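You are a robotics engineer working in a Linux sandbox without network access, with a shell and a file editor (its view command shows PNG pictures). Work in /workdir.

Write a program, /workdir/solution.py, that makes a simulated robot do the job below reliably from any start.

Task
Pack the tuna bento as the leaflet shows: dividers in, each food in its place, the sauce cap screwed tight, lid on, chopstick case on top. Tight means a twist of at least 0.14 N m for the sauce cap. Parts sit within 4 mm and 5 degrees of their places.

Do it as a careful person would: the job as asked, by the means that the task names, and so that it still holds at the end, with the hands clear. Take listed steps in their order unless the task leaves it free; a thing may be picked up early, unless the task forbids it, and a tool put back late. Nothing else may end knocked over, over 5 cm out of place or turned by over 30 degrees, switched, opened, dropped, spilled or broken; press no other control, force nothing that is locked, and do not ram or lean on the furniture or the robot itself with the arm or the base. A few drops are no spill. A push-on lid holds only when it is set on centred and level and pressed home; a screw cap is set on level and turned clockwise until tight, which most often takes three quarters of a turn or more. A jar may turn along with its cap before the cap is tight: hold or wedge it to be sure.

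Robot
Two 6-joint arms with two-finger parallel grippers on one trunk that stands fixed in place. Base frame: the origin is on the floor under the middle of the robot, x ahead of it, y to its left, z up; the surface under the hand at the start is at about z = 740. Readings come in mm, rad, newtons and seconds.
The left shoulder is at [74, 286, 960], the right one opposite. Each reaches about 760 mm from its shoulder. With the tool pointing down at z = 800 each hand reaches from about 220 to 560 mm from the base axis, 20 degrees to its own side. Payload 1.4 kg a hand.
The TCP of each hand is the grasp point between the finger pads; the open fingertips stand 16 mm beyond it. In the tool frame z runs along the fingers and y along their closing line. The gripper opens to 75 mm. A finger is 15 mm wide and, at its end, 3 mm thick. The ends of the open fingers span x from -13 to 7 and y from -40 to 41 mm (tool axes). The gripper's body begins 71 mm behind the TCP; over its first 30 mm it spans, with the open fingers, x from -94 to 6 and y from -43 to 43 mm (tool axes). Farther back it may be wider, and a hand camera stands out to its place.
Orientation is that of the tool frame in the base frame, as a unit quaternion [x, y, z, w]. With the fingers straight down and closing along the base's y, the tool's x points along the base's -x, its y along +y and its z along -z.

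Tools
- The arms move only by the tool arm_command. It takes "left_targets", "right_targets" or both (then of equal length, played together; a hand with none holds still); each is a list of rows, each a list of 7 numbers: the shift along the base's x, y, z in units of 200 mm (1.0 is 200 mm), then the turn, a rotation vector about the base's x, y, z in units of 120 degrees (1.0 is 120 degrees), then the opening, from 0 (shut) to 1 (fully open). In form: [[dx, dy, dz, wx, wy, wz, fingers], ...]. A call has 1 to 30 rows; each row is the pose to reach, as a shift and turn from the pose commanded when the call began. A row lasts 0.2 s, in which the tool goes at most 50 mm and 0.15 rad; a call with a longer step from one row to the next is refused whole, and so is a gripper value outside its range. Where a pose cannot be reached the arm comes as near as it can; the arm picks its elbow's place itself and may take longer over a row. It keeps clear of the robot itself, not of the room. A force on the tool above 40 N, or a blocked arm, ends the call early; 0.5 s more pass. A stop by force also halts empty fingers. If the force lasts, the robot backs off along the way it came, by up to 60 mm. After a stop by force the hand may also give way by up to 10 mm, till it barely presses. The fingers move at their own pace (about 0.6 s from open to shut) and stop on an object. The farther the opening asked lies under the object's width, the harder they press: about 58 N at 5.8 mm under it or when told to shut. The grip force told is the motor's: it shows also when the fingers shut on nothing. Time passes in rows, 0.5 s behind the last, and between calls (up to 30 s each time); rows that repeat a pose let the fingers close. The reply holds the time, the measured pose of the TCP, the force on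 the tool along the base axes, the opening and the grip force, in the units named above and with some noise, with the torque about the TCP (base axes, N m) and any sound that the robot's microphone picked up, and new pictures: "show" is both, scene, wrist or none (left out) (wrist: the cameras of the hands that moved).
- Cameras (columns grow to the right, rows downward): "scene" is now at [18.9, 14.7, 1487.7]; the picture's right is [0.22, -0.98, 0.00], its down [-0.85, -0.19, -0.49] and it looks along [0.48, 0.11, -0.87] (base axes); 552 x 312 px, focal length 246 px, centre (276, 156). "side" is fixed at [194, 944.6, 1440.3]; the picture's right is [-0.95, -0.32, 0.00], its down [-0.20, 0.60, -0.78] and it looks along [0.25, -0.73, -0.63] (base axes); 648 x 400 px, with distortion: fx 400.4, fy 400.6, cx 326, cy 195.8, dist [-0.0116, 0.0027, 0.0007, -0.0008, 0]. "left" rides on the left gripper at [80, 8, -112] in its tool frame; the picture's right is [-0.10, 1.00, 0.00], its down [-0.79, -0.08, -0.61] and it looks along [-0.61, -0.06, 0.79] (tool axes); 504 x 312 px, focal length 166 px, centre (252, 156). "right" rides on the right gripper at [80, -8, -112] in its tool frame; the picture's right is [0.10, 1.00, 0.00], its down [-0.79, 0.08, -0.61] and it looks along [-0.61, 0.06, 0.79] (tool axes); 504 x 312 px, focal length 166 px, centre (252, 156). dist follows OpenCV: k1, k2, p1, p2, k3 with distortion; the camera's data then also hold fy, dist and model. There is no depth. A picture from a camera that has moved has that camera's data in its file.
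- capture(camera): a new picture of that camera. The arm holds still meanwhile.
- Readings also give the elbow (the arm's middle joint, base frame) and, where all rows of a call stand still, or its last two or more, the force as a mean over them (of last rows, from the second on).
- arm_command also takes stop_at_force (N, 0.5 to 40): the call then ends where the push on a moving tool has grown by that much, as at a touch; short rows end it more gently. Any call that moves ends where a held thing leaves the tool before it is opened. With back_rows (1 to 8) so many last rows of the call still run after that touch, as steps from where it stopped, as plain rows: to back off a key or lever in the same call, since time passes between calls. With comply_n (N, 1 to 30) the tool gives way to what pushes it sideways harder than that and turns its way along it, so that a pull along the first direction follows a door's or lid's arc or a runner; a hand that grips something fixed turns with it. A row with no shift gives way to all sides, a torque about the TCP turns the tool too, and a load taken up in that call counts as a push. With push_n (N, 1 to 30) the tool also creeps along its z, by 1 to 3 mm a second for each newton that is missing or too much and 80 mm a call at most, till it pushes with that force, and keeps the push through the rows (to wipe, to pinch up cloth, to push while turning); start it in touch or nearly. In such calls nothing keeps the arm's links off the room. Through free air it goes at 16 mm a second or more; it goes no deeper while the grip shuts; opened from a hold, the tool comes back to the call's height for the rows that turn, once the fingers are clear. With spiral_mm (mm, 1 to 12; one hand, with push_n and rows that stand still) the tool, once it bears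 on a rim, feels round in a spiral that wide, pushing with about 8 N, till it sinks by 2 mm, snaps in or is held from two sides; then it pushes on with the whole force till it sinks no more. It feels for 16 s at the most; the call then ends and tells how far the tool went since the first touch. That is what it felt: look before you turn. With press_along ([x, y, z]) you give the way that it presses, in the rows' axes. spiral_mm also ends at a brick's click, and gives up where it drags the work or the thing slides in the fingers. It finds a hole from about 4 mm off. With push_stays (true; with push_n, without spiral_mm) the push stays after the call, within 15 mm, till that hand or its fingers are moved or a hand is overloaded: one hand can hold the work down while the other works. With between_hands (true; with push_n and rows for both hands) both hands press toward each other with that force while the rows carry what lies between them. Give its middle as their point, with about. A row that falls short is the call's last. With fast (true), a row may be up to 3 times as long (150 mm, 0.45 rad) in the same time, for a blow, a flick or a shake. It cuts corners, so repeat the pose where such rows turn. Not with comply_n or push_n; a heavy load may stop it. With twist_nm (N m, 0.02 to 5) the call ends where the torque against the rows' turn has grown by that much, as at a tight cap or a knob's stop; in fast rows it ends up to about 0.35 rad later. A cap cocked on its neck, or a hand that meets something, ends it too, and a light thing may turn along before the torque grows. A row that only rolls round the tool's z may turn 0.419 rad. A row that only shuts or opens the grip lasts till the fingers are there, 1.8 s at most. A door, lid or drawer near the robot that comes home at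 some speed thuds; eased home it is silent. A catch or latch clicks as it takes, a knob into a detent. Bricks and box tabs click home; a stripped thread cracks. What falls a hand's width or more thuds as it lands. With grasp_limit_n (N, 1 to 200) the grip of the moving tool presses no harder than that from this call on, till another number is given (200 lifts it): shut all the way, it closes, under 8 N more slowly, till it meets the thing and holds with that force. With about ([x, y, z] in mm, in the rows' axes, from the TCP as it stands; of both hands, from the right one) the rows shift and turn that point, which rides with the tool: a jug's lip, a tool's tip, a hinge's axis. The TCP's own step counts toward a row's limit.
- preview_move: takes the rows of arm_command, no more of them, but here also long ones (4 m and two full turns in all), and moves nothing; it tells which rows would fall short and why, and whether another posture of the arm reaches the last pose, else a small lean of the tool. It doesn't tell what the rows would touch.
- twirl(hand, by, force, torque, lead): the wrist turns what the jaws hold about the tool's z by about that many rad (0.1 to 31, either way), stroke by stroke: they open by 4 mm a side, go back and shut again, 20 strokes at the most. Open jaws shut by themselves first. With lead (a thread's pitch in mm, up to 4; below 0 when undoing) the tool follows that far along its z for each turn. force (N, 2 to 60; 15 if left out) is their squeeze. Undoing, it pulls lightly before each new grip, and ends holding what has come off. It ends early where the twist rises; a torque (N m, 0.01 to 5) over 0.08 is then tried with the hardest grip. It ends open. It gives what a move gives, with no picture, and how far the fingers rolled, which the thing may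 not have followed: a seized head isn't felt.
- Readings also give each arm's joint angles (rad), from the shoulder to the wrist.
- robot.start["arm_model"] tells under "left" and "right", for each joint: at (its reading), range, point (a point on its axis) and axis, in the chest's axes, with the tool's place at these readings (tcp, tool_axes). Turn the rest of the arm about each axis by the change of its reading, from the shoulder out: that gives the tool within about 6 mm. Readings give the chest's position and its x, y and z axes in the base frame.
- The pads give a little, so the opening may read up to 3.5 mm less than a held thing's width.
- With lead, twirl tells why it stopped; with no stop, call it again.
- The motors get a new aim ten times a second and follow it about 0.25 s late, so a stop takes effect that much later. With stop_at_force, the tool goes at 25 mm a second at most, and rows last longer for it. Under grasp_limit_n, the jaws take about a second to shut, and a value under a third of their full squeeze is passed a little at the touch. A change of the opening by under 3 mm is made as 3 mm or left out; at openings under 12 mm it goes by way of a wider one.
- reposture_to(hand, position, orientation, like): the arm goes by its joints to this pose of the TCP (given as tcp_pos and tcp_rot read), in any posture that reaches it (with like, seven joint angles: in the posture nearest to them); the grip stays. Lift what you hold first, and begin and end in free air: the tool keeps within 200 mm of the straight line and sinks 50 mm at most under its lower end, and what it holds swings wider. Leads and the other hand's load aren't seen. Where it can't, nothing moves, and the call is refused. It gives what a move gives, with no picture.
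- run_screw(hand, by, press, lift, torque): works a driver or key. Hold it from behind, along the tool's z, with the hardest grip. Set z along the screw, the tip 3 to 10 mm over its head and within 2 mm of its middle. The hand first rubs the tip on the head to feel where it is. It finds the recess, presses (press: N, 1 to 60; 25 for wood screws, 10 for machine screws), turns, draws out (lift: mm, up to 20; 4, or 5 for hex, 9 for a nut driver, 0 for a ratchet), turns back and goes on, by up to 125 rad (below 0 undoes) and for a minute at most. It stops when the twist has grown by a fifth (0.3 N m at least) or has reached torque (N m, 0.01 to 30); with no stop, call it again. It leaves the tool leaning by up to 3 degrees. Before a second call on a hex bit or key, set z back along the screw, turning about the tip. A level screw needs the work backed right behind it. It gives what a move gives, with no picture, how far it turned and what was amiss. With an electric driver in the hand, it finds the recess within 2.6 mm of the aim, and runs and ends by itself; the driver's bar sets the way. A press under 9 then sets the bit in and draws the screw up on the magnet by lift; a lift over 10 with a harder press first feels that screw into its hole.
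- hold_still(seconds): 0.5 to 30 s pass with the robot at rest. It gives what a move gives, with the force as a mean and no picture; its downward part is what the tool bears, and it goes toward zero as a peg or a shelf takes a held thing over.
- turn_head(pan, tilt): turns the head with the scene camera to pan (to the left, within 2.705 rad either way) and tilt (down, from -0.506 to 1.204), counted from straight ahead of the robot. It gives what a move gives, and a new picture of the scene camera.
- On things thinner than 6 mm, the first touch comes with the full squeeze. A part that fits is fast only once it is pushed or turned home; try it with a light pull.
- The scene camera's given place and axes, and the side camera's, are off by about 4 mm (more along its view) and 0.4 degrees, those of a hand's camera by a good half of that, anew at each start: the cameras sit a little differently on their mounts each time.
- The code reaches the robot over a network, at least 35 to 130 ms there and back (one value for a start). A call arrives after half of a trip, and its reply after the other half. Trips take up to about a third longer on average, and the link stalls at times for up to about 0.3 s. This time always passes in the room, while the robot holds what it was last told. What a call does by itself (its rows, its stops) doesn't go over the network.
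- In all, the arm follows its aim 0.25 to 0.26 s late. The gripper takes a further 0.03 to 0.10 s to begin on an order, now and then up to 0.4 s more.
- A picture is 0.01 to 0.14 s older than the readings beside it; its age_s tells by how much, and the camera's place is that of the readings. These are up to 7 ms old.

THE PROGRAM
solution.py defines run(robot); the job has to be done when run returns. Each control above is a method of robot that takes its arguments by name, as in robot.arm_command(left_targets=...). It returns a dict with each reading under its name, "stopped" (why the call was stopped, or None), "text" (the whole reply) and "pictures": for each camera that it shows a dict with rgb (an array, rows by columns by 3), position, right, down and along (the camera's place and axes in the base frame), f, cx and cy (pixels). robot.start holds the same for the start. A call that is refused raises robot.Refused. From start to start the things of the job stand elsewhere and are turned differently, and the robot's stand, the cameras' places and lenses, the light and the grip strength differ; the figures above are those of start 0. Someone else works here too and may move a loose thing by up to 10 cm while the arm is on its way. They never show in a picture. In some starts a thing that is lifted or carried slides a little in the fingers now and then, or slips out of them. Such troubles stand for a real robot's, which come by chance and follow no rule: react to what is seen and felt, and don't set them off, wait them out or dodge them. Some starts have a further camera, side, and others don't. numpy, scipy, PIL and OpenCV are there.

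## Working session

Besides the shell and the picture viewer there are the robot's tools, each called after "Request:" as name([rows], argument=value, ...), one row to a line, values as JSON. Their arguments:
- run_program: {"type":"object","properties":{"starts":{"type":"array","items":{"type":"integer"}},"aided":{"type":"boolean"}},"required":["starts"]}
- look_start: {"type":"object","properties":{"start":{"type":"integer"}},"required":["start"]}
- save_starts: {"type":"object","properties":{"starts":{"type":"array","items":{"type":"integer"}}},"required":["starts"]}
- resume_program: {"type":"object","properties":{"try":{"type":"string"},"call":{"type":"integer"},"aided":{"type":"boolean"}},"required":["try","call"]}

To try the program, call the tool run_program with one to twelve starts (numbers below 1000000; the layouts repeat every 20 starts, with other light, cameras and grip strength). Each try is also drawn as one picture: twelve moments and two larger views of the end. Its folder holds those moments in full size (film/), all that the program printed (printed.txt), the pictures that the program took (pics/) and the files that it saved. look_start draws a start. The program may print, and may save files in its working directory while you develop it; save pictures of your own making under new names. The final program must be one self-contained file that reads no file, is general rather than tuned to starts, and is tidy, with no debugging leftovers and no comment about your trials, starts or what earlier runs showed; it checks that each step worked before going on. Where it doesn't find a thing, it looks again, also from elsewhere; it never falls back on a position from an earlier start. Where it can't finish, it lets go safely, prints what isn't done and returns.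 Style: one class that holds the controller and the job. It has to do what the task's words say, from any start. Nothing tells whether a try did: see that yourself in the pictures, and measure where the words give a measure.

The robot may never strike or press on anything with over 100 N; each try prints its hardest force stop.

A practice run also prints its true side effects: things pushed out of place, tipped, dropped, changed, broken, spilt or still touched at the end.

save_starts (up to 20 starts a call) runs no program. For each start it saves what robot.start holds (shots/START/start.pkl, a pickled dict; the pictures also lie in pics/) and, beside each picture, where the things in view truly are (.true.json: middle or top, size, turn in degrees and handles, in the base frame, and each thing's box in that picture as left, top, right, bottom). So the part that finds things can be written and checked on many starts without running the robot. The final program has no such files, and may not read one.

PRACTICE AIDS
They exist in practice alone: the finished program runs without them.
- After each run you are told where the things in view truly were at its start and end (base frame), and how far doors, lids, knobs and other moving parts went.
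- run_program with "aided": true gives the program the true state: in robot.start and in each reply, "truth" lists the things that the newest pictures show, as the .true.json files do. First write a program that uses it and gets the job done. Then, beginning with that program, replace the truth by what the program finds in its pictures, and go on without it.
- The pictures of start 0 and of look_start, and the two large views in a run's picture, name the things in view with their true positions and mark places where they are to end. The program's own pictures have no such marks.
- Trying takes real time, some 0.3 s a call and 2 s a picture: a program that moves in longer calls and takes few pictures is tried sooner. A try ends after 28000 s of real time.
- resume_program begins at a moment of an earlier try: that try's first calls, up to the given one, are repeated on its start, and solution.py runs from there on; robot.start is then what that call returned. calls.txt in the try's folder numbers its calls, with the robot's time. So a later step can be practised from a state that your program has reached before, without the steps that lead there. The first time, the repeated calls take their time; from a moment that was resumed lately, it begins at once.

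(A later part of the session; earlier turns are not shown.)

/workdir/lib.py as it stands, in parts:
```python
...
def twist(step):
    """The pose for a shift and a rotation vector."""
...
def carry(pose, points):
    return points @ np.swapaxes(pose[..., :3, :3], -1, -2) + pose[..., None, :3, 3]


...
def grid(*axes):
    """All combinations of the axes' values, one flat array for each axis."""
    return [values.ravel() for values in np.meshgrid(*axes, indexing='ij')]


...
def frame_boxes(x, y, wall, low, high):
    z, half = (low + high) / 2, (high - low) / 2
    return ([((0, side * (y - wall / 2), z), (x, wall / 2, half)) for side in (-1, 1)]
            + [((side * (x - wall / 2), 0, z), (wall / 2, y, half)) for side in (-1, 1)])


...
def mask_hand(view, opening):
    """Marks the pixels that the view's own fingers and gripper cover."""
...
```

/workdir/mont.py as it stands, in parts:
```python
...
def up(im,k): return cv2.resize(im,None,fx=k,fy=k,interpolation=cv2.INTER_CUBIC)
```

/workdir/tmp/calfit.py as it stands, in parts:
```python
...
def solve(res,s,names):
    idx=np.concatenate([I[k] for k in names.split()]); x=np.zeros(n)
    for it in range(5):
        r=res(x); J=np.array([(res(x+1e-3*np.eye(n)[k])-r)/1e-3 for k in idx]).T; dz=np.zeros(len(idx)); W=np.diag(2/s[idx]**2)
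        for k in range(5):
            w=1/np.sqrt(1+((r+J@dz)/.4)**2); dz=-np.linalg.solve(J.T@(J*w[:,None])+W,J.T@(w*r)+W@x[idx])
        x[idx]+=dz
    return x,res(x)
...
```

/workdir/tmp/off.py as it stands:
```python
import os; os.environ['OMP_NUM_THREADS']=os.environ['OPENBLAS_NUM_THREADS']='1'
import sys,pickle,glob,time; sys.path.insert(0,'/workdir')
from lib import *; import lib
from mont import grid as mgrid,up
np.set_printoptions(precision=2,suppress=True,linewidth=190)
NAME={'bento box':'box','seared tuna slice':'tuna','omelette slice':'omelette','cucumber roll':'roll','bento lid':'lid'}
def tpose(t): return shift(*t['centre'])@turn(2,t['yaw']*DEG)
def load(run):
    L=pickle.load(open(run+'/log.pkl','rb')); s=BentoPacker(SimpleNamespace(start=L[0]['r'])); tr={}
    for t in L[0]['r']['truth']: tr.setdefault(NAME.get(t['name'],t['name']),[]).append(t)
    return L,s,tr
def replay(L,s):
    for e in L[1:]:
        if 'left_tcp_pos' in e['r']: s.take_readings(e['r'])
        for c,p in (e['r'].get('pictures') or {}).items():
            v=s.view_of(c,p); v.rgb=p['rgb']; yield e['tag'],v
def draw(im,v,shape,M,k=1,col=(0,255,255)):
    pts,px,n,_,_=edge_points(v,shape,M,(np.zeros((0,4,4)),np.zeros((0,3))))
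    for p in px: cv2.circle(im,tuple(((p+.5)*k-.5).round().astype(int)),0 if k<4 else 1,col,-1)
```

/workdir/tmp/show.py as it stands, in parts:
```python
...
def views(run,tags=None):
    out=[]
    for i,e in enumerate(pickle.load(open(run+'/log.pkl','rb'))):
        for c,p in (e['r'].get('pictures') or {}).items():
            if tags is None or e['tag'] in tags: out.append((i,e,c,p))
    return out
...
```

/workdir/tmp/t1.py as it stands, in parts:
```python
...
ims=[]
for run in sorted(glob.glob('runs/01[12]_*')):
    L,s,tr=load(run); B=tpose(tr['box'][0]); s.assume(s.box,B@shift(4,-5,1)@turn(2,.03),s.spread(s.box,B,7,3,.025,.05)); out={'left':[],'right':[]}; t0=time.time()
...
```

View /workdir/start0/pics/000_scene.png

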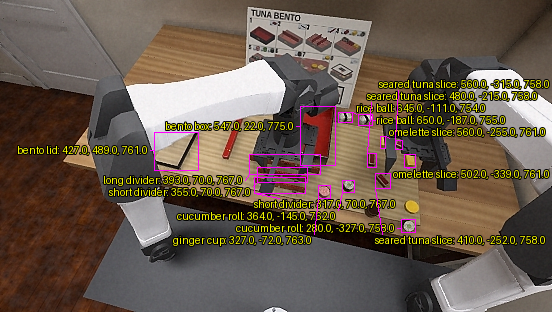

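View /workdir/start0/pics/000_side.png

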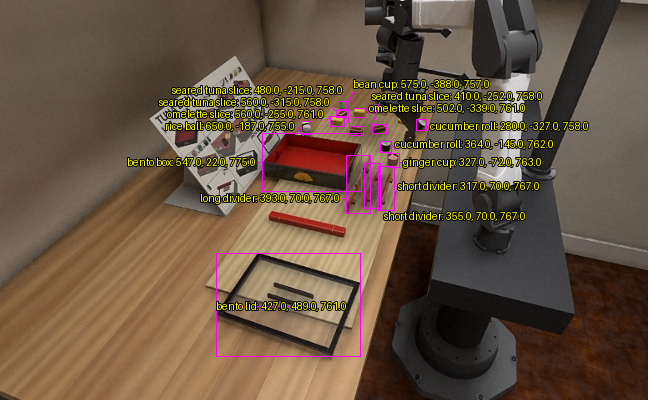

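```bash
cd /workdir; cat mont.py; cat > tmp/heads.py <<'E'
from off import *
ims=[]
for run in sorted(glob.glob('runs/01[12]_*')):
    L=pickle.load(open(run+'/log.pkl','rb'))
    p=[e for e in L if e['tag']=='head'][0]['r']['pictures']['scene']; im=p['rgb'].copy(); cv2.putText(im,run[-7:],(5,20),0,.6,(255,255,0),2); ims.append(im)
mgrid(ims,3)
E
python tmp/heads.py; ls -la tmp/*.png | tail -5; python - <<'E'
import pickle,numpy as np
np.set_printoptions(precision=0,suppress=True)
d=pickle.load(open('/workdir/tmp/potcap.pkl','rb')); print(d)
E
grep -E "==|box|lid|long" tmp/summ.txt | cut -c1-100
```

```text
import sys,pickle,cv2,numpy as np
def pics(run): return [(t,r['pictures'][t.split()[1]],r) for t,r,_ in pickle.load(open(run+'/log.pkl','rb')) if t.startswith('cap')]
def grid(ims,n,out='tmp/a.png'):
    h=max(i.shape[0] for i in ims);w=max(i.shape[1] for i in ims)
    ims=[cv2.copyMakeBorder(i,0,h-i.shape[0],0,w-i.shape[1],0) for i in ims]
    ims+=[np.zeros_like(ims[0])]*(-len(ims)%n)
    cv2.imwrite(out,np.vstack([np.hstack(ims[i:i+n]) for i in range(0,len(ims),n)])[...,::-1])
def up(im,k): return cv2.resize(im,None,fx=k,fy=k,interpolation=cv2.INTER_CUBIC)
-rw-r--r-- 1 agent agent  678337 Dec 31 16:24 tmp/panel4.png
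-rw-r--r-- 1 agent agent  587632 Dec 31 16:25 tmp/panel5.png
-rw-r--r-- 1 agent agent  544802 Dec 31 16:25 tmp/panel6.png
-rw-r--r-- 1 agent agent  674251 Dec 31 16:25 tmp/panel7.png
-rw-r--r-- 1 agent agent  656401 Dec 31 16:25 tmp/panel8.png
{0: {'cap': array([ 335., -344.,  755.]), 'pot': array([437., -56., 766.])}, 2: {'cap': array([ 265., -304.,  755.]), 'pot': array([ 225., -108.,  766.])}, 3: {'cap': array([ 435., -116.,  755.]), 'pot': array([335., -30., 766.])}, 5: {'cap': array([ 321., -156.,  755.]), 'pot': array([ 315., -220.,  766.])}, 6: {'cap': array([388.,  10., 755.]), 'pot': array([378., -62., 766.])}, 7: {'cap': array([322.,  57., 755.]), 'pot': array([ 290., -177.,  766.])}, 9: {'cap': array([ 335., -278.,  755.]), 'pot': array([637., -82., 766.])}, 11: {'cap': array([ 531., -250.,  755.]), 'pot': array([ 415., -320.,  766.])}, 13: {'cap': array([259., -96., 755.]), 'pot': array([ 253., -174.,  766.])}, 16: {'cap': array([ 219., -132.,  755.]), 'pot': array([ 347., -214.,  766.])}, 18: {'cap': array([339.,  18., 755.]), 'pot': array([ 325., -300.,  766.])}, 19: {'cap': array([ 277., -280.,  755.]), 'pot': array([581., -82., 766.])}}
== start 0 ['scene', 'right', 'left', 'side'] [267.0, 58.8, 978.5] [326.5, -219.7, 977.3] [-0.1, 0.1
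    bento box [547.0, 22.0, 775.0] [247.0, 176.0, 55.0] -180.0 1 [745.0, 806.0] 
    bento lid [427.0, 489.0, 761.0] [247.0, 176.0, 22.0] -2.0 0 [750.0, 772.0] 
    long divider [393.0, 70.0, 767.0] [235.0, 5.0, 34.0] -90.0 0 [750.0, 784.0] 
== start 1 ['scene', 'right', 'left', 'side'] [290.3, 165.7, 977.1] [271.3, -453.9, 1015.1] [-0.3, -
    bento box [482.0, 255.0, 777.0] [247.0, 176.0, 55.0] 80.0 0 [750.0, 805.0] 
    bento lid [364.0, 567.0, 761.0] [247.0, 176.0, 22.0] -178.0 0 [750.0, 772.0] 
    long divider [343.0, 170.0, 767.0] [235.0, 5.0, 34.0] -90.0 0 [750.0, 784.0] 
== start 2 ['scene', 'right', 'left', 'side'] [266.2, 64.8, 978.1] [331.2, -213.3, 976.7] [0.3, 0.1,
    bento box [511.0, 63.0, 775.0] [247.0, 176.0, 55.0] 166.0 2 [744.0, 807.0] 
    bento lid [440.0, 440.0, 761.0] [247.0, 176.0, 22.0] 128.0 0 [750.0, 772.0] 
    long divider [343.0, 20.0, 767.0] [235.0, 5.0, 34.0] -90.0 0 [750.0, 784.0] 
== start 3 ['scene', 'right', 'left', 'side'] [323.2, 226.3, 976.8] [313.4, -108.9, 977.0] [-0.2, -0
    bento box [562.0, 217.0, 777.0] [247.0, 176.0, 55.0] -90.0 0 [750.0, 805.0] 
    bento lid [524.0, 598.0, 761.0] [247.0, 176.0, 22.0] 168.0 0 [750.0, 772.0] 
    long divider [435.0, 218.0, 767.0] [235.0, 5.0, 34.0] -90.0 0 [750.0, 784.0] 
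== start 4 ['scene', 'right', 'left', 'side'] [301.7, 389.4, 974.8] [310.5, -244.9, 1014.6] [-0.1, -
    bento box [470.0, 20.0, 777.0] [247.0, 176.0, 55.0] -90.0 0 [750.0, 805.0] 
    bento lid [344.0, 408.0, 761.0] [247.0, 176.0, 22.0] 9.0 0 [750.0, 772.0] 
    long divider [343.0, 20.0, 767.0] [235.0, 5.0, 34.0] -90.0 0 [750.0, 784.0] 
== start 5 ['scene', 'right', 'left', 'side'] [268.9, 46.6, 978.4] [233.0, -496.6, 995.2] [-0.1, 0.0
    bento box [636.0, 55.0, 775.0] [247.0, 176.0, 55.0] -81.0 3 [742.0, 808.0] 
    bento lid [483.0, 439.0, 761.0] [247.0, 176.0, 22.0] 9.0 0 [750.0, 772.0] 
    long divider [443.0, 70.0, 767.0] [235.0, 5.0, 34.0] -90.0 0 [750.0, 784.0] 
== start 6 ['scene', 'right', 'left', 'side'] [304.1, 134.6, 977.2] [270.0, -445.1, 1016.3] [0.4, 0.
    bento box [565.0, 139.0, 777.0] [247.0, 176.0, 55.0] -91.0 0 [750.0, 805.0] 
    bento lid [603.0, 518.0, 761.0] [247.0, 176.0, 22.0] 32.0 0 [750.0, 772.0] 
    long divider [438.0, 140.0, 767.0] [235.0, 5.0, 34.0] -91.0 0 [750.0, 784.0] 
== start 7 ['scene', 'right', 'left', 'side'] [299.8, 144.0, 979.0] [281.7, -432.2, 992.9] [0.1, -0.
    bento box [541.0, 205.0, 777.0] [247.0, 176.0, 55.0] 71.0 0 [750.0, 805.0] 
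    bento lid [442.0, 655.0, 761.0] [247.0, 176.0, 22.0] -97.0 0 [750.0, 772.0] 
    long divider [386.0, 221.0, 767.0] [235.0, 5.0, 34.0] -89.0 0 [750.0, 784.0] 
== start 8 ['scene', 'right', 'left', 'side'] [276.1, 437.0, 975.6] [245.0, -486.1, 1027.4] [0.0, -0
    bento box [614.0, 114.0, 775.0] [247.0, 176.0, 55.0] -171.0 2 [744.0, 806.0] 
    bento lid [503.0, 538.0, 761.0] [247.0, 176.0, 22.0] 150.0 0 [750.0, 772.0] 
    long divider [443.0, 120.0, 767.0] [235.0, 5.0, 34.0] -90.0 0 [750.0, 784.0] 
== start 9 ['scene', 'right', 'left', 'side'] [303.3, 393.8, 976.9] [332.9, -295.4, 977.4] [0.1, -0.
    bento box [594.0, 48.0, 777.0] [247.0, 176.0, 55.0] 93.0 0 [750.0, 805.0] 
    bento lid [535.0, 408.0, 761.0] [247.0, 176.0, 22.0] 70.0 0 [750.0, 772.0] 
    long divider [443.0, 20.0, 767.0] [235.0, 5.0, 34.0] -90.0 0 [750.0, 784.0] 
== start 10 ['scene', 'right', 'left', 'side'] [288.3, 422.1, 974.5] [331.1, -213.9, 976.3] [0.2, 0.
    bento box [625.0, 52.0, 777.0] [247.0, 176.0, 55.0] -91.0 0 [750.0, 805.0] 
    bento lid [534.0, 442.0, 761.0] [247.0, 176.0, 22.0] 82.0 0 [750.0, 772.0] 
    long divider [498.0, 53.0, 767.0] [235.0, 5.0, 34.0] -91.0 0 [750.0, 784.0] 
== start 11 ['scene', 'right', 'left', 'side'] [261.2, 70.3, 980.0] [279.7, -180.7, 1027.7] [0.0, -0
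    bento box [568.0, 113.0, 775.0] [247.0, 176.0, 55.0] 92.0 2 [745.0, 806.0] 
    bento lid [480.0, 498.0, 761.0] [247.0, 176.0, 22.0] -75.0 0 [750.0, 772.0] 
    long divider [393.0, 120.0, 767.0] [235.0, 5.0, 34.0] -90.0 0 [750.0, 784.0] 
== start 12 ['scene', 'right', 'left', 'side'] [308.4, 135.4, 1004.7] [249.3, -480.9, 1019.0] [0.1, 
    bento box [570.0, 120.0, 777.0] [247.0, 176.0, 55.0] -90.0 0 [750.0, 805.0] 
    bento lid [555.0, 468.0, 761.0] [247.0, 176.0, 22.0] 12.0 0 [750.0, 772.0] 
    long divider [443.0, 120.0, 767.0] [235.0, 5.0, 34.0] -90.0 0 [750.0, 784.0] 
== start 13 ['scene', 'right', 'left', 'side'] [265.9, 63.9, 978.3] [334.9, -268.7, 1009.3] [0.1, -0
    bento box [506.0, 69.0, 775.0] [247.0, 176.0, 55.0] -13.0 2 [744.0, 807.0] 
    bento lid [418.0, 441.0, 761.0] [247.0, 176.0, 22.0] -178.0 0 [750.0, 772.0] 
    long divider [343.0, 20.0, 767.0] [235.0, 5.0, 34.0] -90.0 0 [750.0, 784.0] 
== start 14 ['scene', 'right', 'left', 'side'] [272.9, 8.3, 980.1] [312.9, -240.1, 1022.2] [-0.0, 0.
    bento box [500.0, 11.0, 775.0] [247.0, 176.0, 55.0] 174.0 1 [744.0, 806.0] 
    bento lid [437.0, 419.0, 761.0] [247.0, 176.0, 22.0] -103.0 0 [750.0, 772.0] 
    long divider [338.0, 29.0, 767.0] [235.0, 5.0, 34.0] -91.0 0 [750.0, 784.0] 
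== start 15 ['scene', 'right', 'left', 'side'] [297.9, 145.7, 1025.8] [276.6, -441.6, 974.6] [-0.1, 
    bento box [570.0, 170.0, 777.0] [247.0, 176.0, 55.0] -90.0 0 [750.0, 805.0] 
    bento lid [532.0, 579.0, 761.0] [247.0, 176.0, 22.0] -32.0 0 [750.0, 772.0] 
    long divider [443.0, 170.0, 767.0] [235.0, 5.0, 34.0] -90.0 0 [750.0, 784.0] 
== start 16 ['scene', 'right', 'left', 'side'] [273.0, 25.5, 980.3] [312.6, -240.9, 977.0] [0.0, 0.1
    bento box [520.0, 48.0, 777.0] [247.0, 176.0, 55.0] -112.0 0 [750.0, 805.0] 
    bento lid [396.0, 412.0, 761.0] [247.0, 176.0, 22.0] -96.0 0 [750.0, 772.0] 
    long divider [343.0, 20.0, 767.0] [235.0, 5.0, 34.0] -90.0 0 [750.0, 784.0] 
== start 17 ['scene', 'right', 'left', 'side'] [312.2, 118.1, 977.2] [253.6, -473.3, 974.4] [-0.0, -
    bento box [566.0, 81.0, 777.0] [247.0, 176.0, 55.0] -90.0 0 [750.0, 805.0] 
    bento lid [506.0, 452.0, 761.0] [247.0, 176.0, 22.0] 178.0 0 [750.0, 772.0] 
    long divider [439.0, 81.0, 767.0] [235.0, 5.0, 34.0] -90.0 0 [750.0, 784.0] 
== start 18 ['scene', 'right', 'left', 'side'] [257.7, 83.5, 1024.2] [329.7, -214.9, 976.1] [0.0, -0
    bento box [520.0, 170.0, 777.0] [247.0, 176.0, 55.0] -90.0 0 [750.0, 805.0] 
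    bento lid [409.0, 579.0, 761.0] [247.0, 176.0, 22.0] 156.0 0 [750.0, 772.0] 
    long divider [393.0, 170.0, 767.0] [235.0, 5.0, 34.0] -90.0 0 [750.0, 784.0] 
== start 19 ['scene', 'right', 'left', 'side'] [270.6, 36.2, 979.1] [298.4, -258.2, 976.6] [-0.0, -0
    bento box [530.0, 31.0, 777.0] [247.0, 176.0, 55.0] -103.0 0 [750.0, 805.0] 
    bento lid [517.0, 400.0, 761.0] [247.0, 176.0, 22.0] -47.0 0 [750.0, 772.0] 
    long divider [393.0, 20.0, 767.0] [235.0, 5.0, 34.0] -90.0 0 [750.0, 784.0] 
```

View /workdir/tmp/a.png

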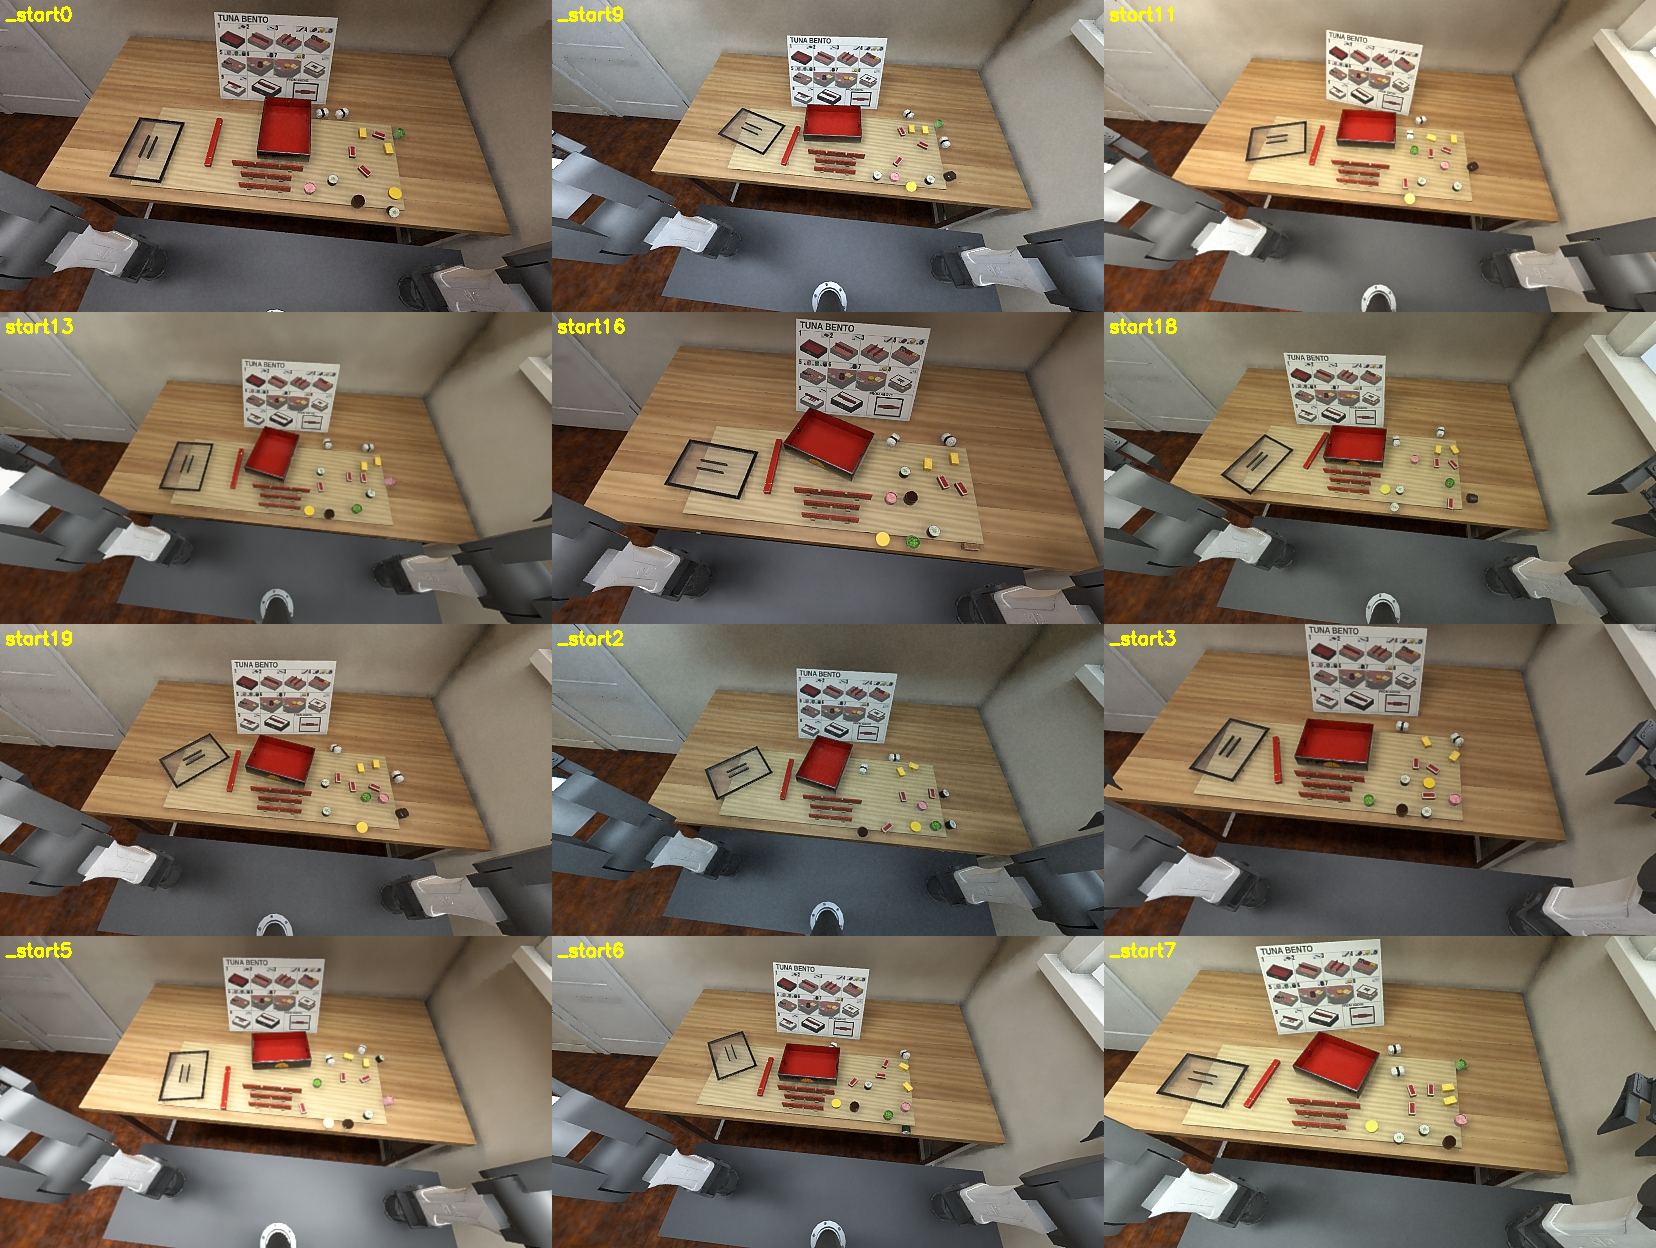

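```bash
cd /workdir; df -h . | tail -1; du -sh runs; ls runs/012_start2 runs/012_start2/pics | head -30; head -8 runs/012_start2/calls.txt | cut -c1-200; free -g; nproc; python - <<'E'
import pickle
L=pickle.load(open('/workdir/runs/012_start2/log.pkl','rb'))
r=L[8]['r']; print({k:(v if k not in('pictures','truth','text') else '...') for k,v in r.items()}); print(r['text'][:1500])
print(L[0]['r']['truth'][1]); print([t for t in L[0]['r']['truth'] if 'lid' in t['name']])
E
```

```text
/dev/vda        252G  2.6G   79G   4% /
811M	runs
runs/012_start2:
calls.txt
film
film.png
log.pkl
pics
printed.txt
solution.py

runs/012_start2/pics:
000_left.json
000_left.png
000_right.json
000_right.png
000_scene.json
000_scene.png
000_side.json
000_side.png
006_scene.json
006_scene.png
008_left.json
008_left.png
010_left.json
010_left.png
013_left.json
013_left.png
014_left.json
014_left.png
015_left.json
015_left.png
1 0.8 s reposture_to
2 5.4 s arm_command
3 6.2 s reposture_to
4 9.8 s arm_command
5 11.0 s turn_head
6 15.0 s arm_command
7 17.8 s arm_command
8 21.6 s arm_command
               total        used        free      shared  buff/cache   available
Mem:               3           0           3           0           0           3
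Swap:              0           0           0
2
{'stopped': None, 'text': '...', 't': 21.6, 'left_tcp_pos': [395.7, 179.0, 958.8], 'left_tcp_rot': [0.844, 0.536, -0.022, 0.003], 'left_ft_force': [6.6, -4.0, 1.3], 'left_mean force': [5.85, -3.27, 1.41], 'left_torque': [-0.1, -0.03, 0.08], 'left_width': 74.9, 'left_grip_force': 0.0, 'left_joint angles': [0.45, 0.339, 0.0, 1.504, 1.318, 1.531, -1.559], 'left_elbow': [157.1, 253.1, 1208.9], 'right_tcp_pos': [139.6, -542.1, 1097.9], 'right_tcp_rot': [0.572, 0.795, -0.121, 0.161], 'right_ft_force': [0.8, 1.5, -3.2], 'right_mean force': [1.26, 1.05, -2.97], 'right_torque': [-0.05, -0.06, -0.02], 'right_width': 74.9, 'right_grip_force': 0.0, 'right_joint angles': [-1.248, -0.168, 0.0, 1.501, 1.401, 1.58, 0.0], 'right_elbow': [51.9, -276.9, 1220.1], "left joints allow a turn about the tool's z of": [0.349, -3.84], 'chest position': [0.3, 0.1, 960.0], 'chest axes': [[1.0, 0.0, 0.0], [0.0, 1.0, 0.0], [0.0, 0.0, 1.0]], 'head pan, tilt': [0.099, 1.049], 'truth': '...', 'pictures': '...'}
t: 21.6
left_tcp_pos: [395.7, 179.0, 958.8]
left_tcp_rot: [0.844, 0.536, -0.022, 0.003]
left_ft_force: [6.6, -4.0, 1.3]
left_mean force: [5.85, -3.27, 1.41]
left_torque: [-0.1, -0.03, 0.08]
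left_width: 74.9
left_grip_force: 0.0
left_joint angles: [0.45, 0.339, 0.0, 1.504, 1.318, 1.531, -1.559]
left_elbow: [157.1, 253.1, 1208.9]
right_tcp_pos: [139.6, -542.1, 1097.9]
right_tcp_rot: [0.572, 0.795, -0.121, 0.161]
right_ft_force: [0.8, 1.5, -3.2]
right_mean force: [1.26, 1.05, -2.97]
right_torque: [-0.05, -0.06, -0.02]
right_width: 74.9
right_grip_force: 0.0
right_joint angles: [-1.248, -0.168, 0.0, 1.501, 1.401, 1.58, 0.0]
right_elbow: [51.9, -276.9, 1220.1]
left joints allow a turn about the tool's z of: [0.349, -3.84]
chest position: [0.3, 0.1, 960.0]
chest axes: [[1.0, 0.0, 0.0], [0.0, 1.0, 0.0], [0.0, 0.0, 1.0]]
head pan, tilt: [0.099, 1.049]
{'name': 'long divider', 'centre': [343.0, 20.0, 767.0], 'size': [235.0, 5.0, 34.0], 'yaw': -90.0, 'tilt': 0, 'foot_top_z': [750.0, 784.0]}
[{'name': 'bento lid', 'centre': [440.0, 440.0, 761.0], 'size': [247.0, 176.0, 22.0], 'yaw': 128.0, 'tilt': 0, 'foot_top_z': [750.0, 772.0]}]
```

```bash
cd /workdir; cat > tmp/lidv.py <<'E'
from off import *
ims=[]
for run in ['runs/012_start2','runs/012_start16','runs/012_start19']:
    L=pickle.load(open(run+'/log.pkl','rb'))
    for tag in('lid','rack'):
        for e in [e for e in L if e['tag']==tag and e['r'].get('pictures')][:1]:
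            ims.append(up(e['r']['pictures']['left']['rgb'][:200,70:430],2))
mgrid(ims,2)
E
python tmp/lidv.py
```

```text
(no output)
```

View /workdir/tmp/a.png

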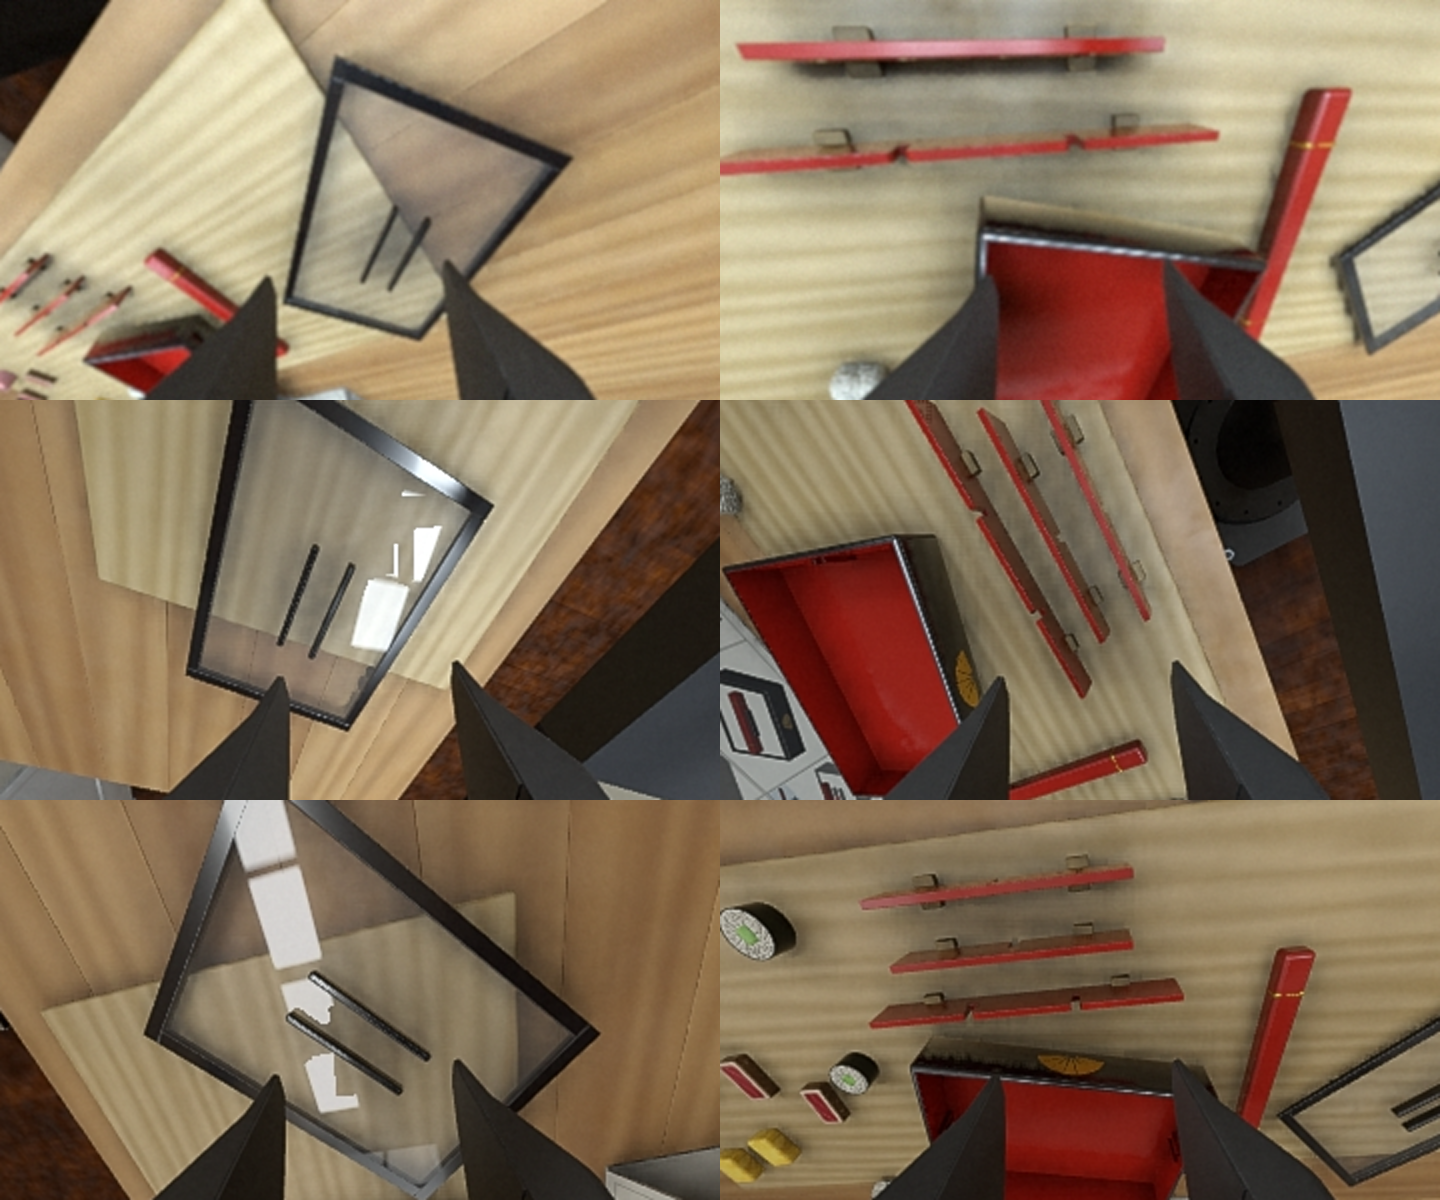

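```bash
cd /workdir; cat tmp/t2.py | head -20; cat tmp/crops.py | head -30; cat > tmp/lid2.py <<'E'
from off import *
V=pickle.load(open('tmp/views.pkl','rb')); print(type(V),len(V)); v=V[0] if isinstance(V,list) else list(V.values())[0]; print(v.keys() if hasattr(v,'keys') else [type(x) for x in v])
E
python tmp/lid2.py
```

```text
from off import *
ims=[]
for run,hand,idx in (('runs/012_start6','right',range(6)),('runs/012_start3','left',(5,17,10))):
    L,s,tr=load(run); B=tpose(tr['box'][0]); s.assume(s.box,B@shift(4,-5,1)@turn(2,.03),s.spread(s.box,B,7,3,.025,.05)); k=0
    for tag,v in replay(L,s):
        if tag!='box': continue
        M0,_=s.expect(v,s.box); ok=s.observe(v,s.box); M1,_=s.expect(v,s.box)
        if v.hand==hand:
            if k in idx: im=v.rgb.copy(); im[v.free==0]//=2; im[v.free==0,2]+=60; draw(im,v,s.box.shape,M0,1,(0,0,255)); draw(im,v,s.box.shape,M1); ims.append(im)
            k+=1
mgrid(ims,3)
import sys; sys.path.insert(0,'/workdir')
from dev import *; from mont import *
V=pickle.load(open('tmp/views.pkl','rb'))
def crops(start,c,n=6,r=38,size=200):
    out=[]
    for v in V:
        if v['start']!=start or v['cam']=='scene' or v['tag']=='start': continue
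        uv=project(v['T'],np.array([c],float))[0]; d=(inv(v['T'])@[*c,1])
        if d[2]>30 and 40<uv[0]<464 and 25<uv[1]<(130 if abs(uv[0]-252)<130 else 250): out.append((norm(d[:3]),v))
    out.sort(key=lambda x:x[0]); ims=[]
    for d,v in out[:n]:
        T=v['T']; z=(c-T[:3,3])/d; x=np.cross(z,[0,0,1.]); x/=norm(x); y=np.cross(z,x); g=np.linspace(-r,r,size)
        uv=project(T,(c+g[None,:,None]*x+g[:,None,None]*y).reshape(-1,3)).reshape(size,size,2).astype('f4')
        im=cv2.remap(v['pic']['rgb'],uv[...,0],uv[...,1],cv2.INTER_CUBIC); cv2.putText(im,f'{start} az{np.degrees(np.arctan2(z[1],z[0])):.0f} el{np.degrees(np.arcsin(-z[2])):.0f}',(2,12),0,.42,(0,0,255)); ims.append(im)
    return ims+[np.zeros((size,size,3),'u1')]*(n-len(ims))
def truth(s): return [v for v in V if v['start']==s][0]['truth']
if __name__=='__main__':
    ims=[]
    for s,name,lying in((16,'seared tuna slice',1),(6,'cucumber roll',1),(13,'rice ball',1),(13,'rice ball',0),(7,'rice ball',1),(7,'rice ball',0)):
        t=[t for t in truth(s)[name] if (t['tilt']>60)==lying][0]; print(s,t); ims+=crops(s,np.array(t['centre']),8)
    grid(ims,8)
<class 'list'> 574
dict_keys(['run', 'start', 'i', 'tag', 'cam', 'pic', 'truth', 'T'])
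```

```bash
cd /workdir; cat > tmp/lid2.py <<'E'
from off import *
V=pickle.load(open('tmp/views.pkl','rb'))
def pj(T,P):
    C=carry(inv(T),P); return C[...,:2]/np.maximum(C[...,2:],1)*166.2+[251.5,155.5]
ims=[]
for v in V:
    if v['cam']!='left' or v['tag']!='lid' : continue
    t=v['truth']['bento lid'][0]; M=tpose(t); e=(inv(M)@v['T'])[:3,3]
    if len(ims)>=6: break
    if v['start'] not in (2,16,19,7,13): continue
    gx,gy=np.meshgrid(np.arange(-140,140,.4),np.arange(105,-105,-.4)); P=carry(M,np.stack([gx,gy,0*gx+6],-1).reshape(-1,3))
    uv=pj(v['T'],P).reshape(*gx.shape,2).astype('f4'); im=cv2.remap(v['pic']['rgb'],uv[...,0],uv[...,1],cv2.INTER_CUBIC)
    im=(255*(im/255.)**.6).astype('u1')
    for x in(-123.5,123.5,-45,45): im[::6,int((x+140)/.4)]=(0,255,255)
    for y in(-88,88,-12,12): im[int((105-y)/.4),::6]=(0,255,255)
    cv2.putText(im,f"{v['start']} eye {e.round()}",(5,15),0,.5,(255,255,0)); ims.append(im)
mgrid(ims,2)
E
python tmp/lid2.py
```

```text
(no output)
```

View /workdir/tmp/a.png

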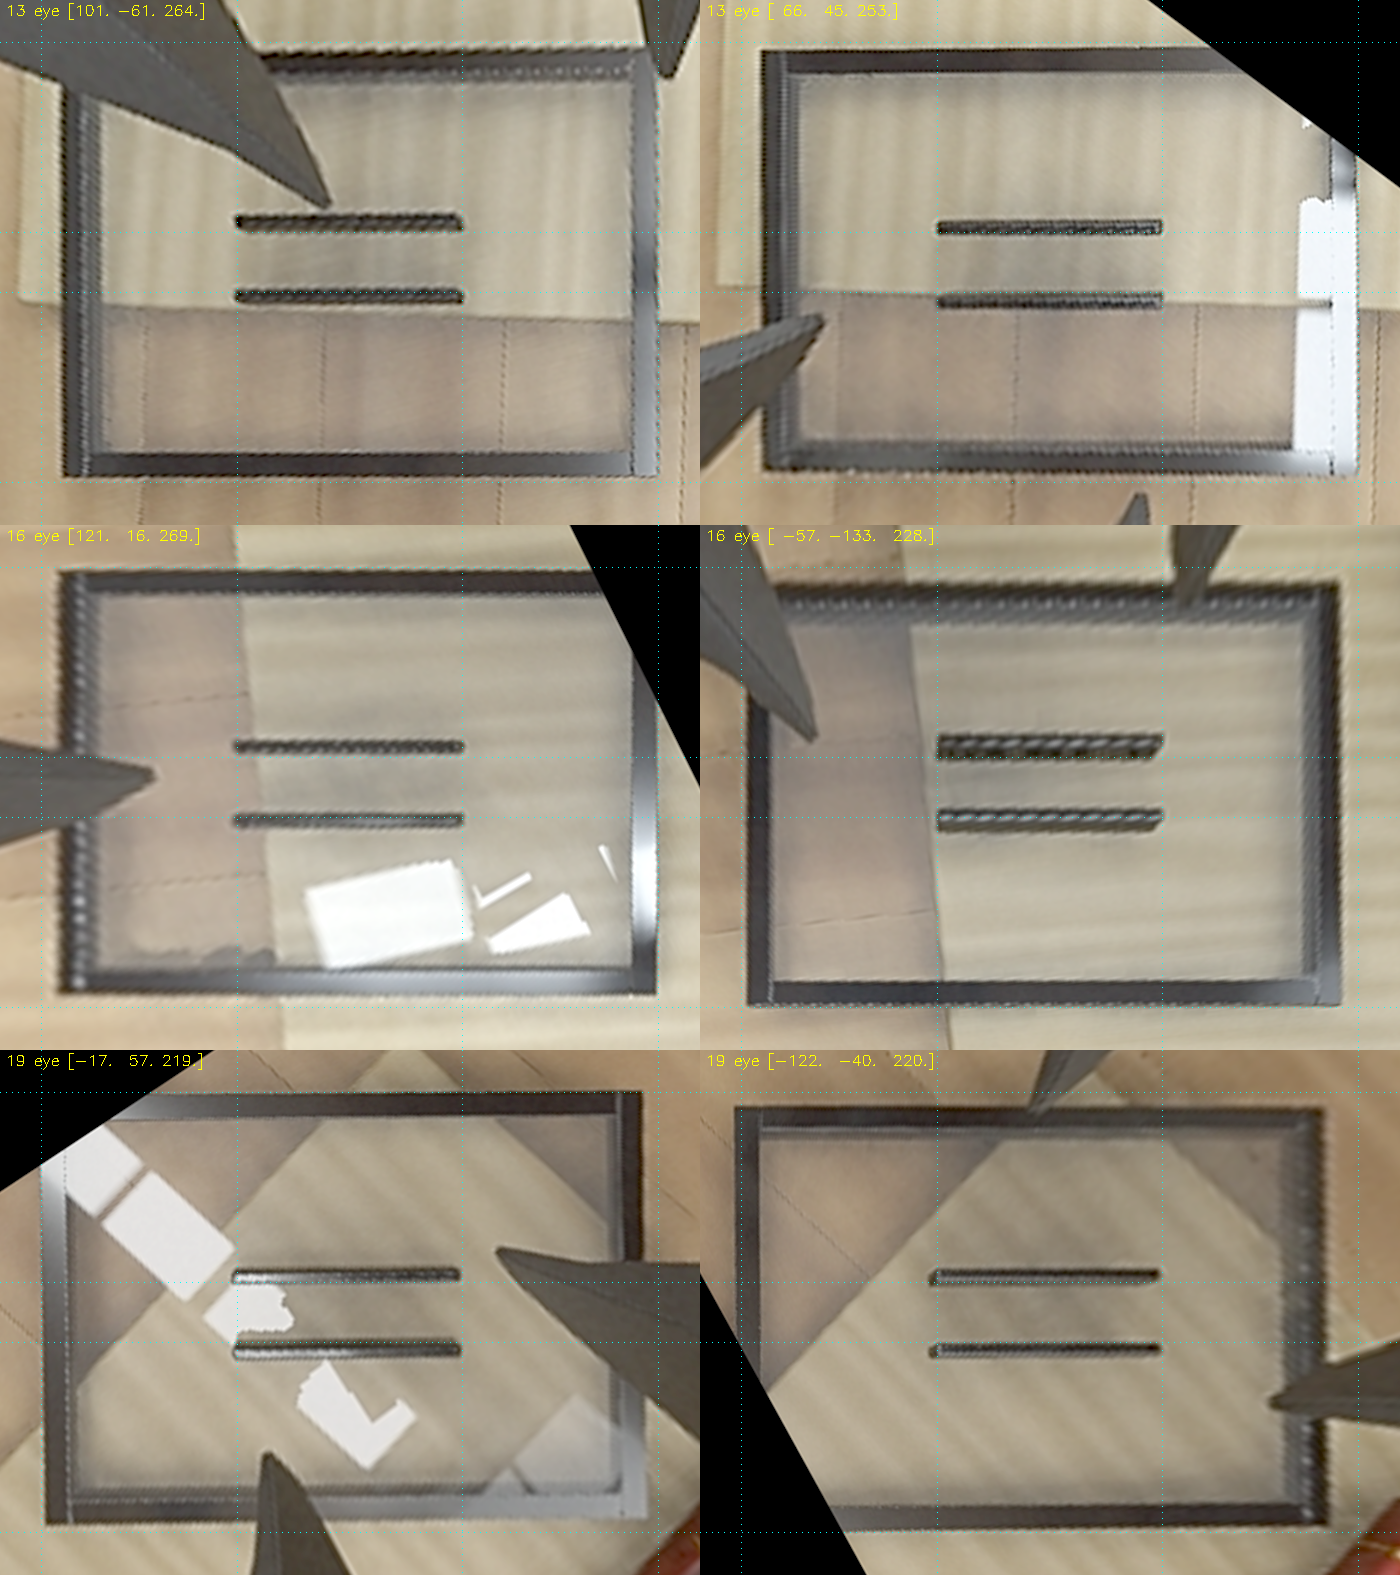

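```bash
cd /workdir; cat > tmp/lid3.py <<'E'
from off import *
from scipy.optimize import least_squares
V=pickle.load(open('tmp/views.pkl','rb'))
def pj(T,P):
    C=carry(inv(T),P); return C[...,:2]/np.maximum(C[...,2:],1)*166.2+[251.5,155.5]
C8=np.c_[tuple(grid([-1,1],[-1,1],[-1,1]))]
def boxes(p):
    top,bot,w,ins,sw,rl,ry,rt,rb=p
    return np.array(frame_boxes(123.5,88,w,bot,top)+frame_boxes(123.5-ins,88-ins,sw,-11,bot)+[((0,s*ry,(11+rb)/2),(rl,rt,(11-rb)/2)) for s in(-1,1)])
def render(T,M,p,K=4):
    im=np.zeros((312*K,504*K),'u1')
    for c,h in boxes(p):
        uv=(pj(T,carry(M,c+C8*h))+.5)*K-.5; cv2.fillConvexPoly(im,cv2.convexHull((uv*16).round().astype('i4')),255,cv2.LINE_AA,4)
    return cv2.GaussianBlur(cv2.resize(im,(504,312),interpolation=cv2.INTER_AREA).astype('f4')/255,(0,0),.8)
D=[]
p0=np.array([-3,-7,10,4.5,3,45,15,2,-3.])
for v in V:
    if v['cam']!='left' or v['tag']!='lid': continue
    M=tpose(v['truth']['bento lid'][0]); g=v['pic']['rgb'][...,0].astype('f4'); bg=cv2.morphologyEx(cv2.medianBlur(g,3),cv2.MORPH_CLOSE,np.ones((17,17),'u1'))
    dark=cv2.GaussianBlur(np.clip((.9-g/bg)/.55,0,1),(0,0),.5)
    vw=SimpleNamespace(hand='left',f=166.2,centre=np.array([251.5,155.5]),free=np.ones((312,504),'u1')); mask_hand(vw,75)
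    m=(cv2.dilate((render(v['T'],M,p0)>.1).astype('u1'),np.ones((9,9),'u1'))>0)&(vw.free>0)&(bg<235)&(bg>70)
    D.append((v,M,dark,m))
X=np.zeros((len(D),6)); S=np.array([1,1,1,.005,.005,.005])
def res(d,x,p): return (render(d[0]['T'],d[1]@twist(x*S),p)-d[2])[d[3]]
p=p0.copy()
for it in range(6):
    H=np.eye(9)*1.; g=(p0-p)*1.; st=[]
    for k,d in enumerate(D):
        r=res(d,X[k],p); w=1/(1+(r/.3)**2)
        Jx=np.array([(res(d,X[k]+.3*e,p)-res(d,X[k]-.3*e,p))/.6 for e in np.eye(6)]); Jp=np.array([(res(d,X[k],p+.3*e)-res(d,X[k],p-.3*e))/.6 for e in np.eye(9)])
        A=(Jx*w)@Jx.T+np.eye(6)*.5; B=(Jx*w)@Jp.T; bx=-(Jx*w)@r-.5*X[k]; H+=(Jp*w)@Jp.T-B.T@inv(A)@B; g+=-(Jp*w)@r-B.T@inv(A)@bx; st.append((A,B,bx))
    dp=np.linalg.solve(H,g).clip(-1.5,1.5); p+=dp
    for k,(A,B,bx) in enumerate(st): X[k]+=inv(A)@(bx-B@dp)
    print(p,X.mean(0))
ims=[]
for k in(0,5,9,12):
    d=D[k]; r=render(d[0]['T'],d[1]@twist(X[k]*S),p); ims.append(up((np.dstack([r,d[2],d[2]])*d[3][...,None]*255).astype('u1')[:200,90:420],2))
mgrid(ims,2)
E
python tmp/lid3.py
```

```text
[-2.65 -7.13  9.78  4.66  3.01 44.48 14.91  1.7  -2.03] [ 0.29  0.33 -0.46 -0.39 -0.08  0.07]
[-2.26 -6.68  9.7   4.74  3.24 44.12 14.82  1.66 -0.73] [ 0.6   0.54 -0.75 -0.54 -0.05  0.13]
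[-1.82 -5.45  9.69  4.89  3.11 44.03 14.76  1.69  0.25] [ 0.84  0.62 -1.03 -0.61 -0.09  0.18]
[-1.61 -4.55  9.75  4.84  3.21 44.01 14.72  1.7   0.51] [ 1.05  0.65 -1.04 -0.63 -0.13  0.2 ]
[-1.51 -4.28  9.77  4.81  3.26 44.03 14.71  1.67  0.4 ] [ 1.2   0.66 -1.02 -0.61 -0.18  0.21]
[-1.44 -4.24  9.77  5.08  3.   44.02 14.71  1.67  0.38] [ 1.31  0.68 -1.02 -0.59 -0.22  0.19]
```

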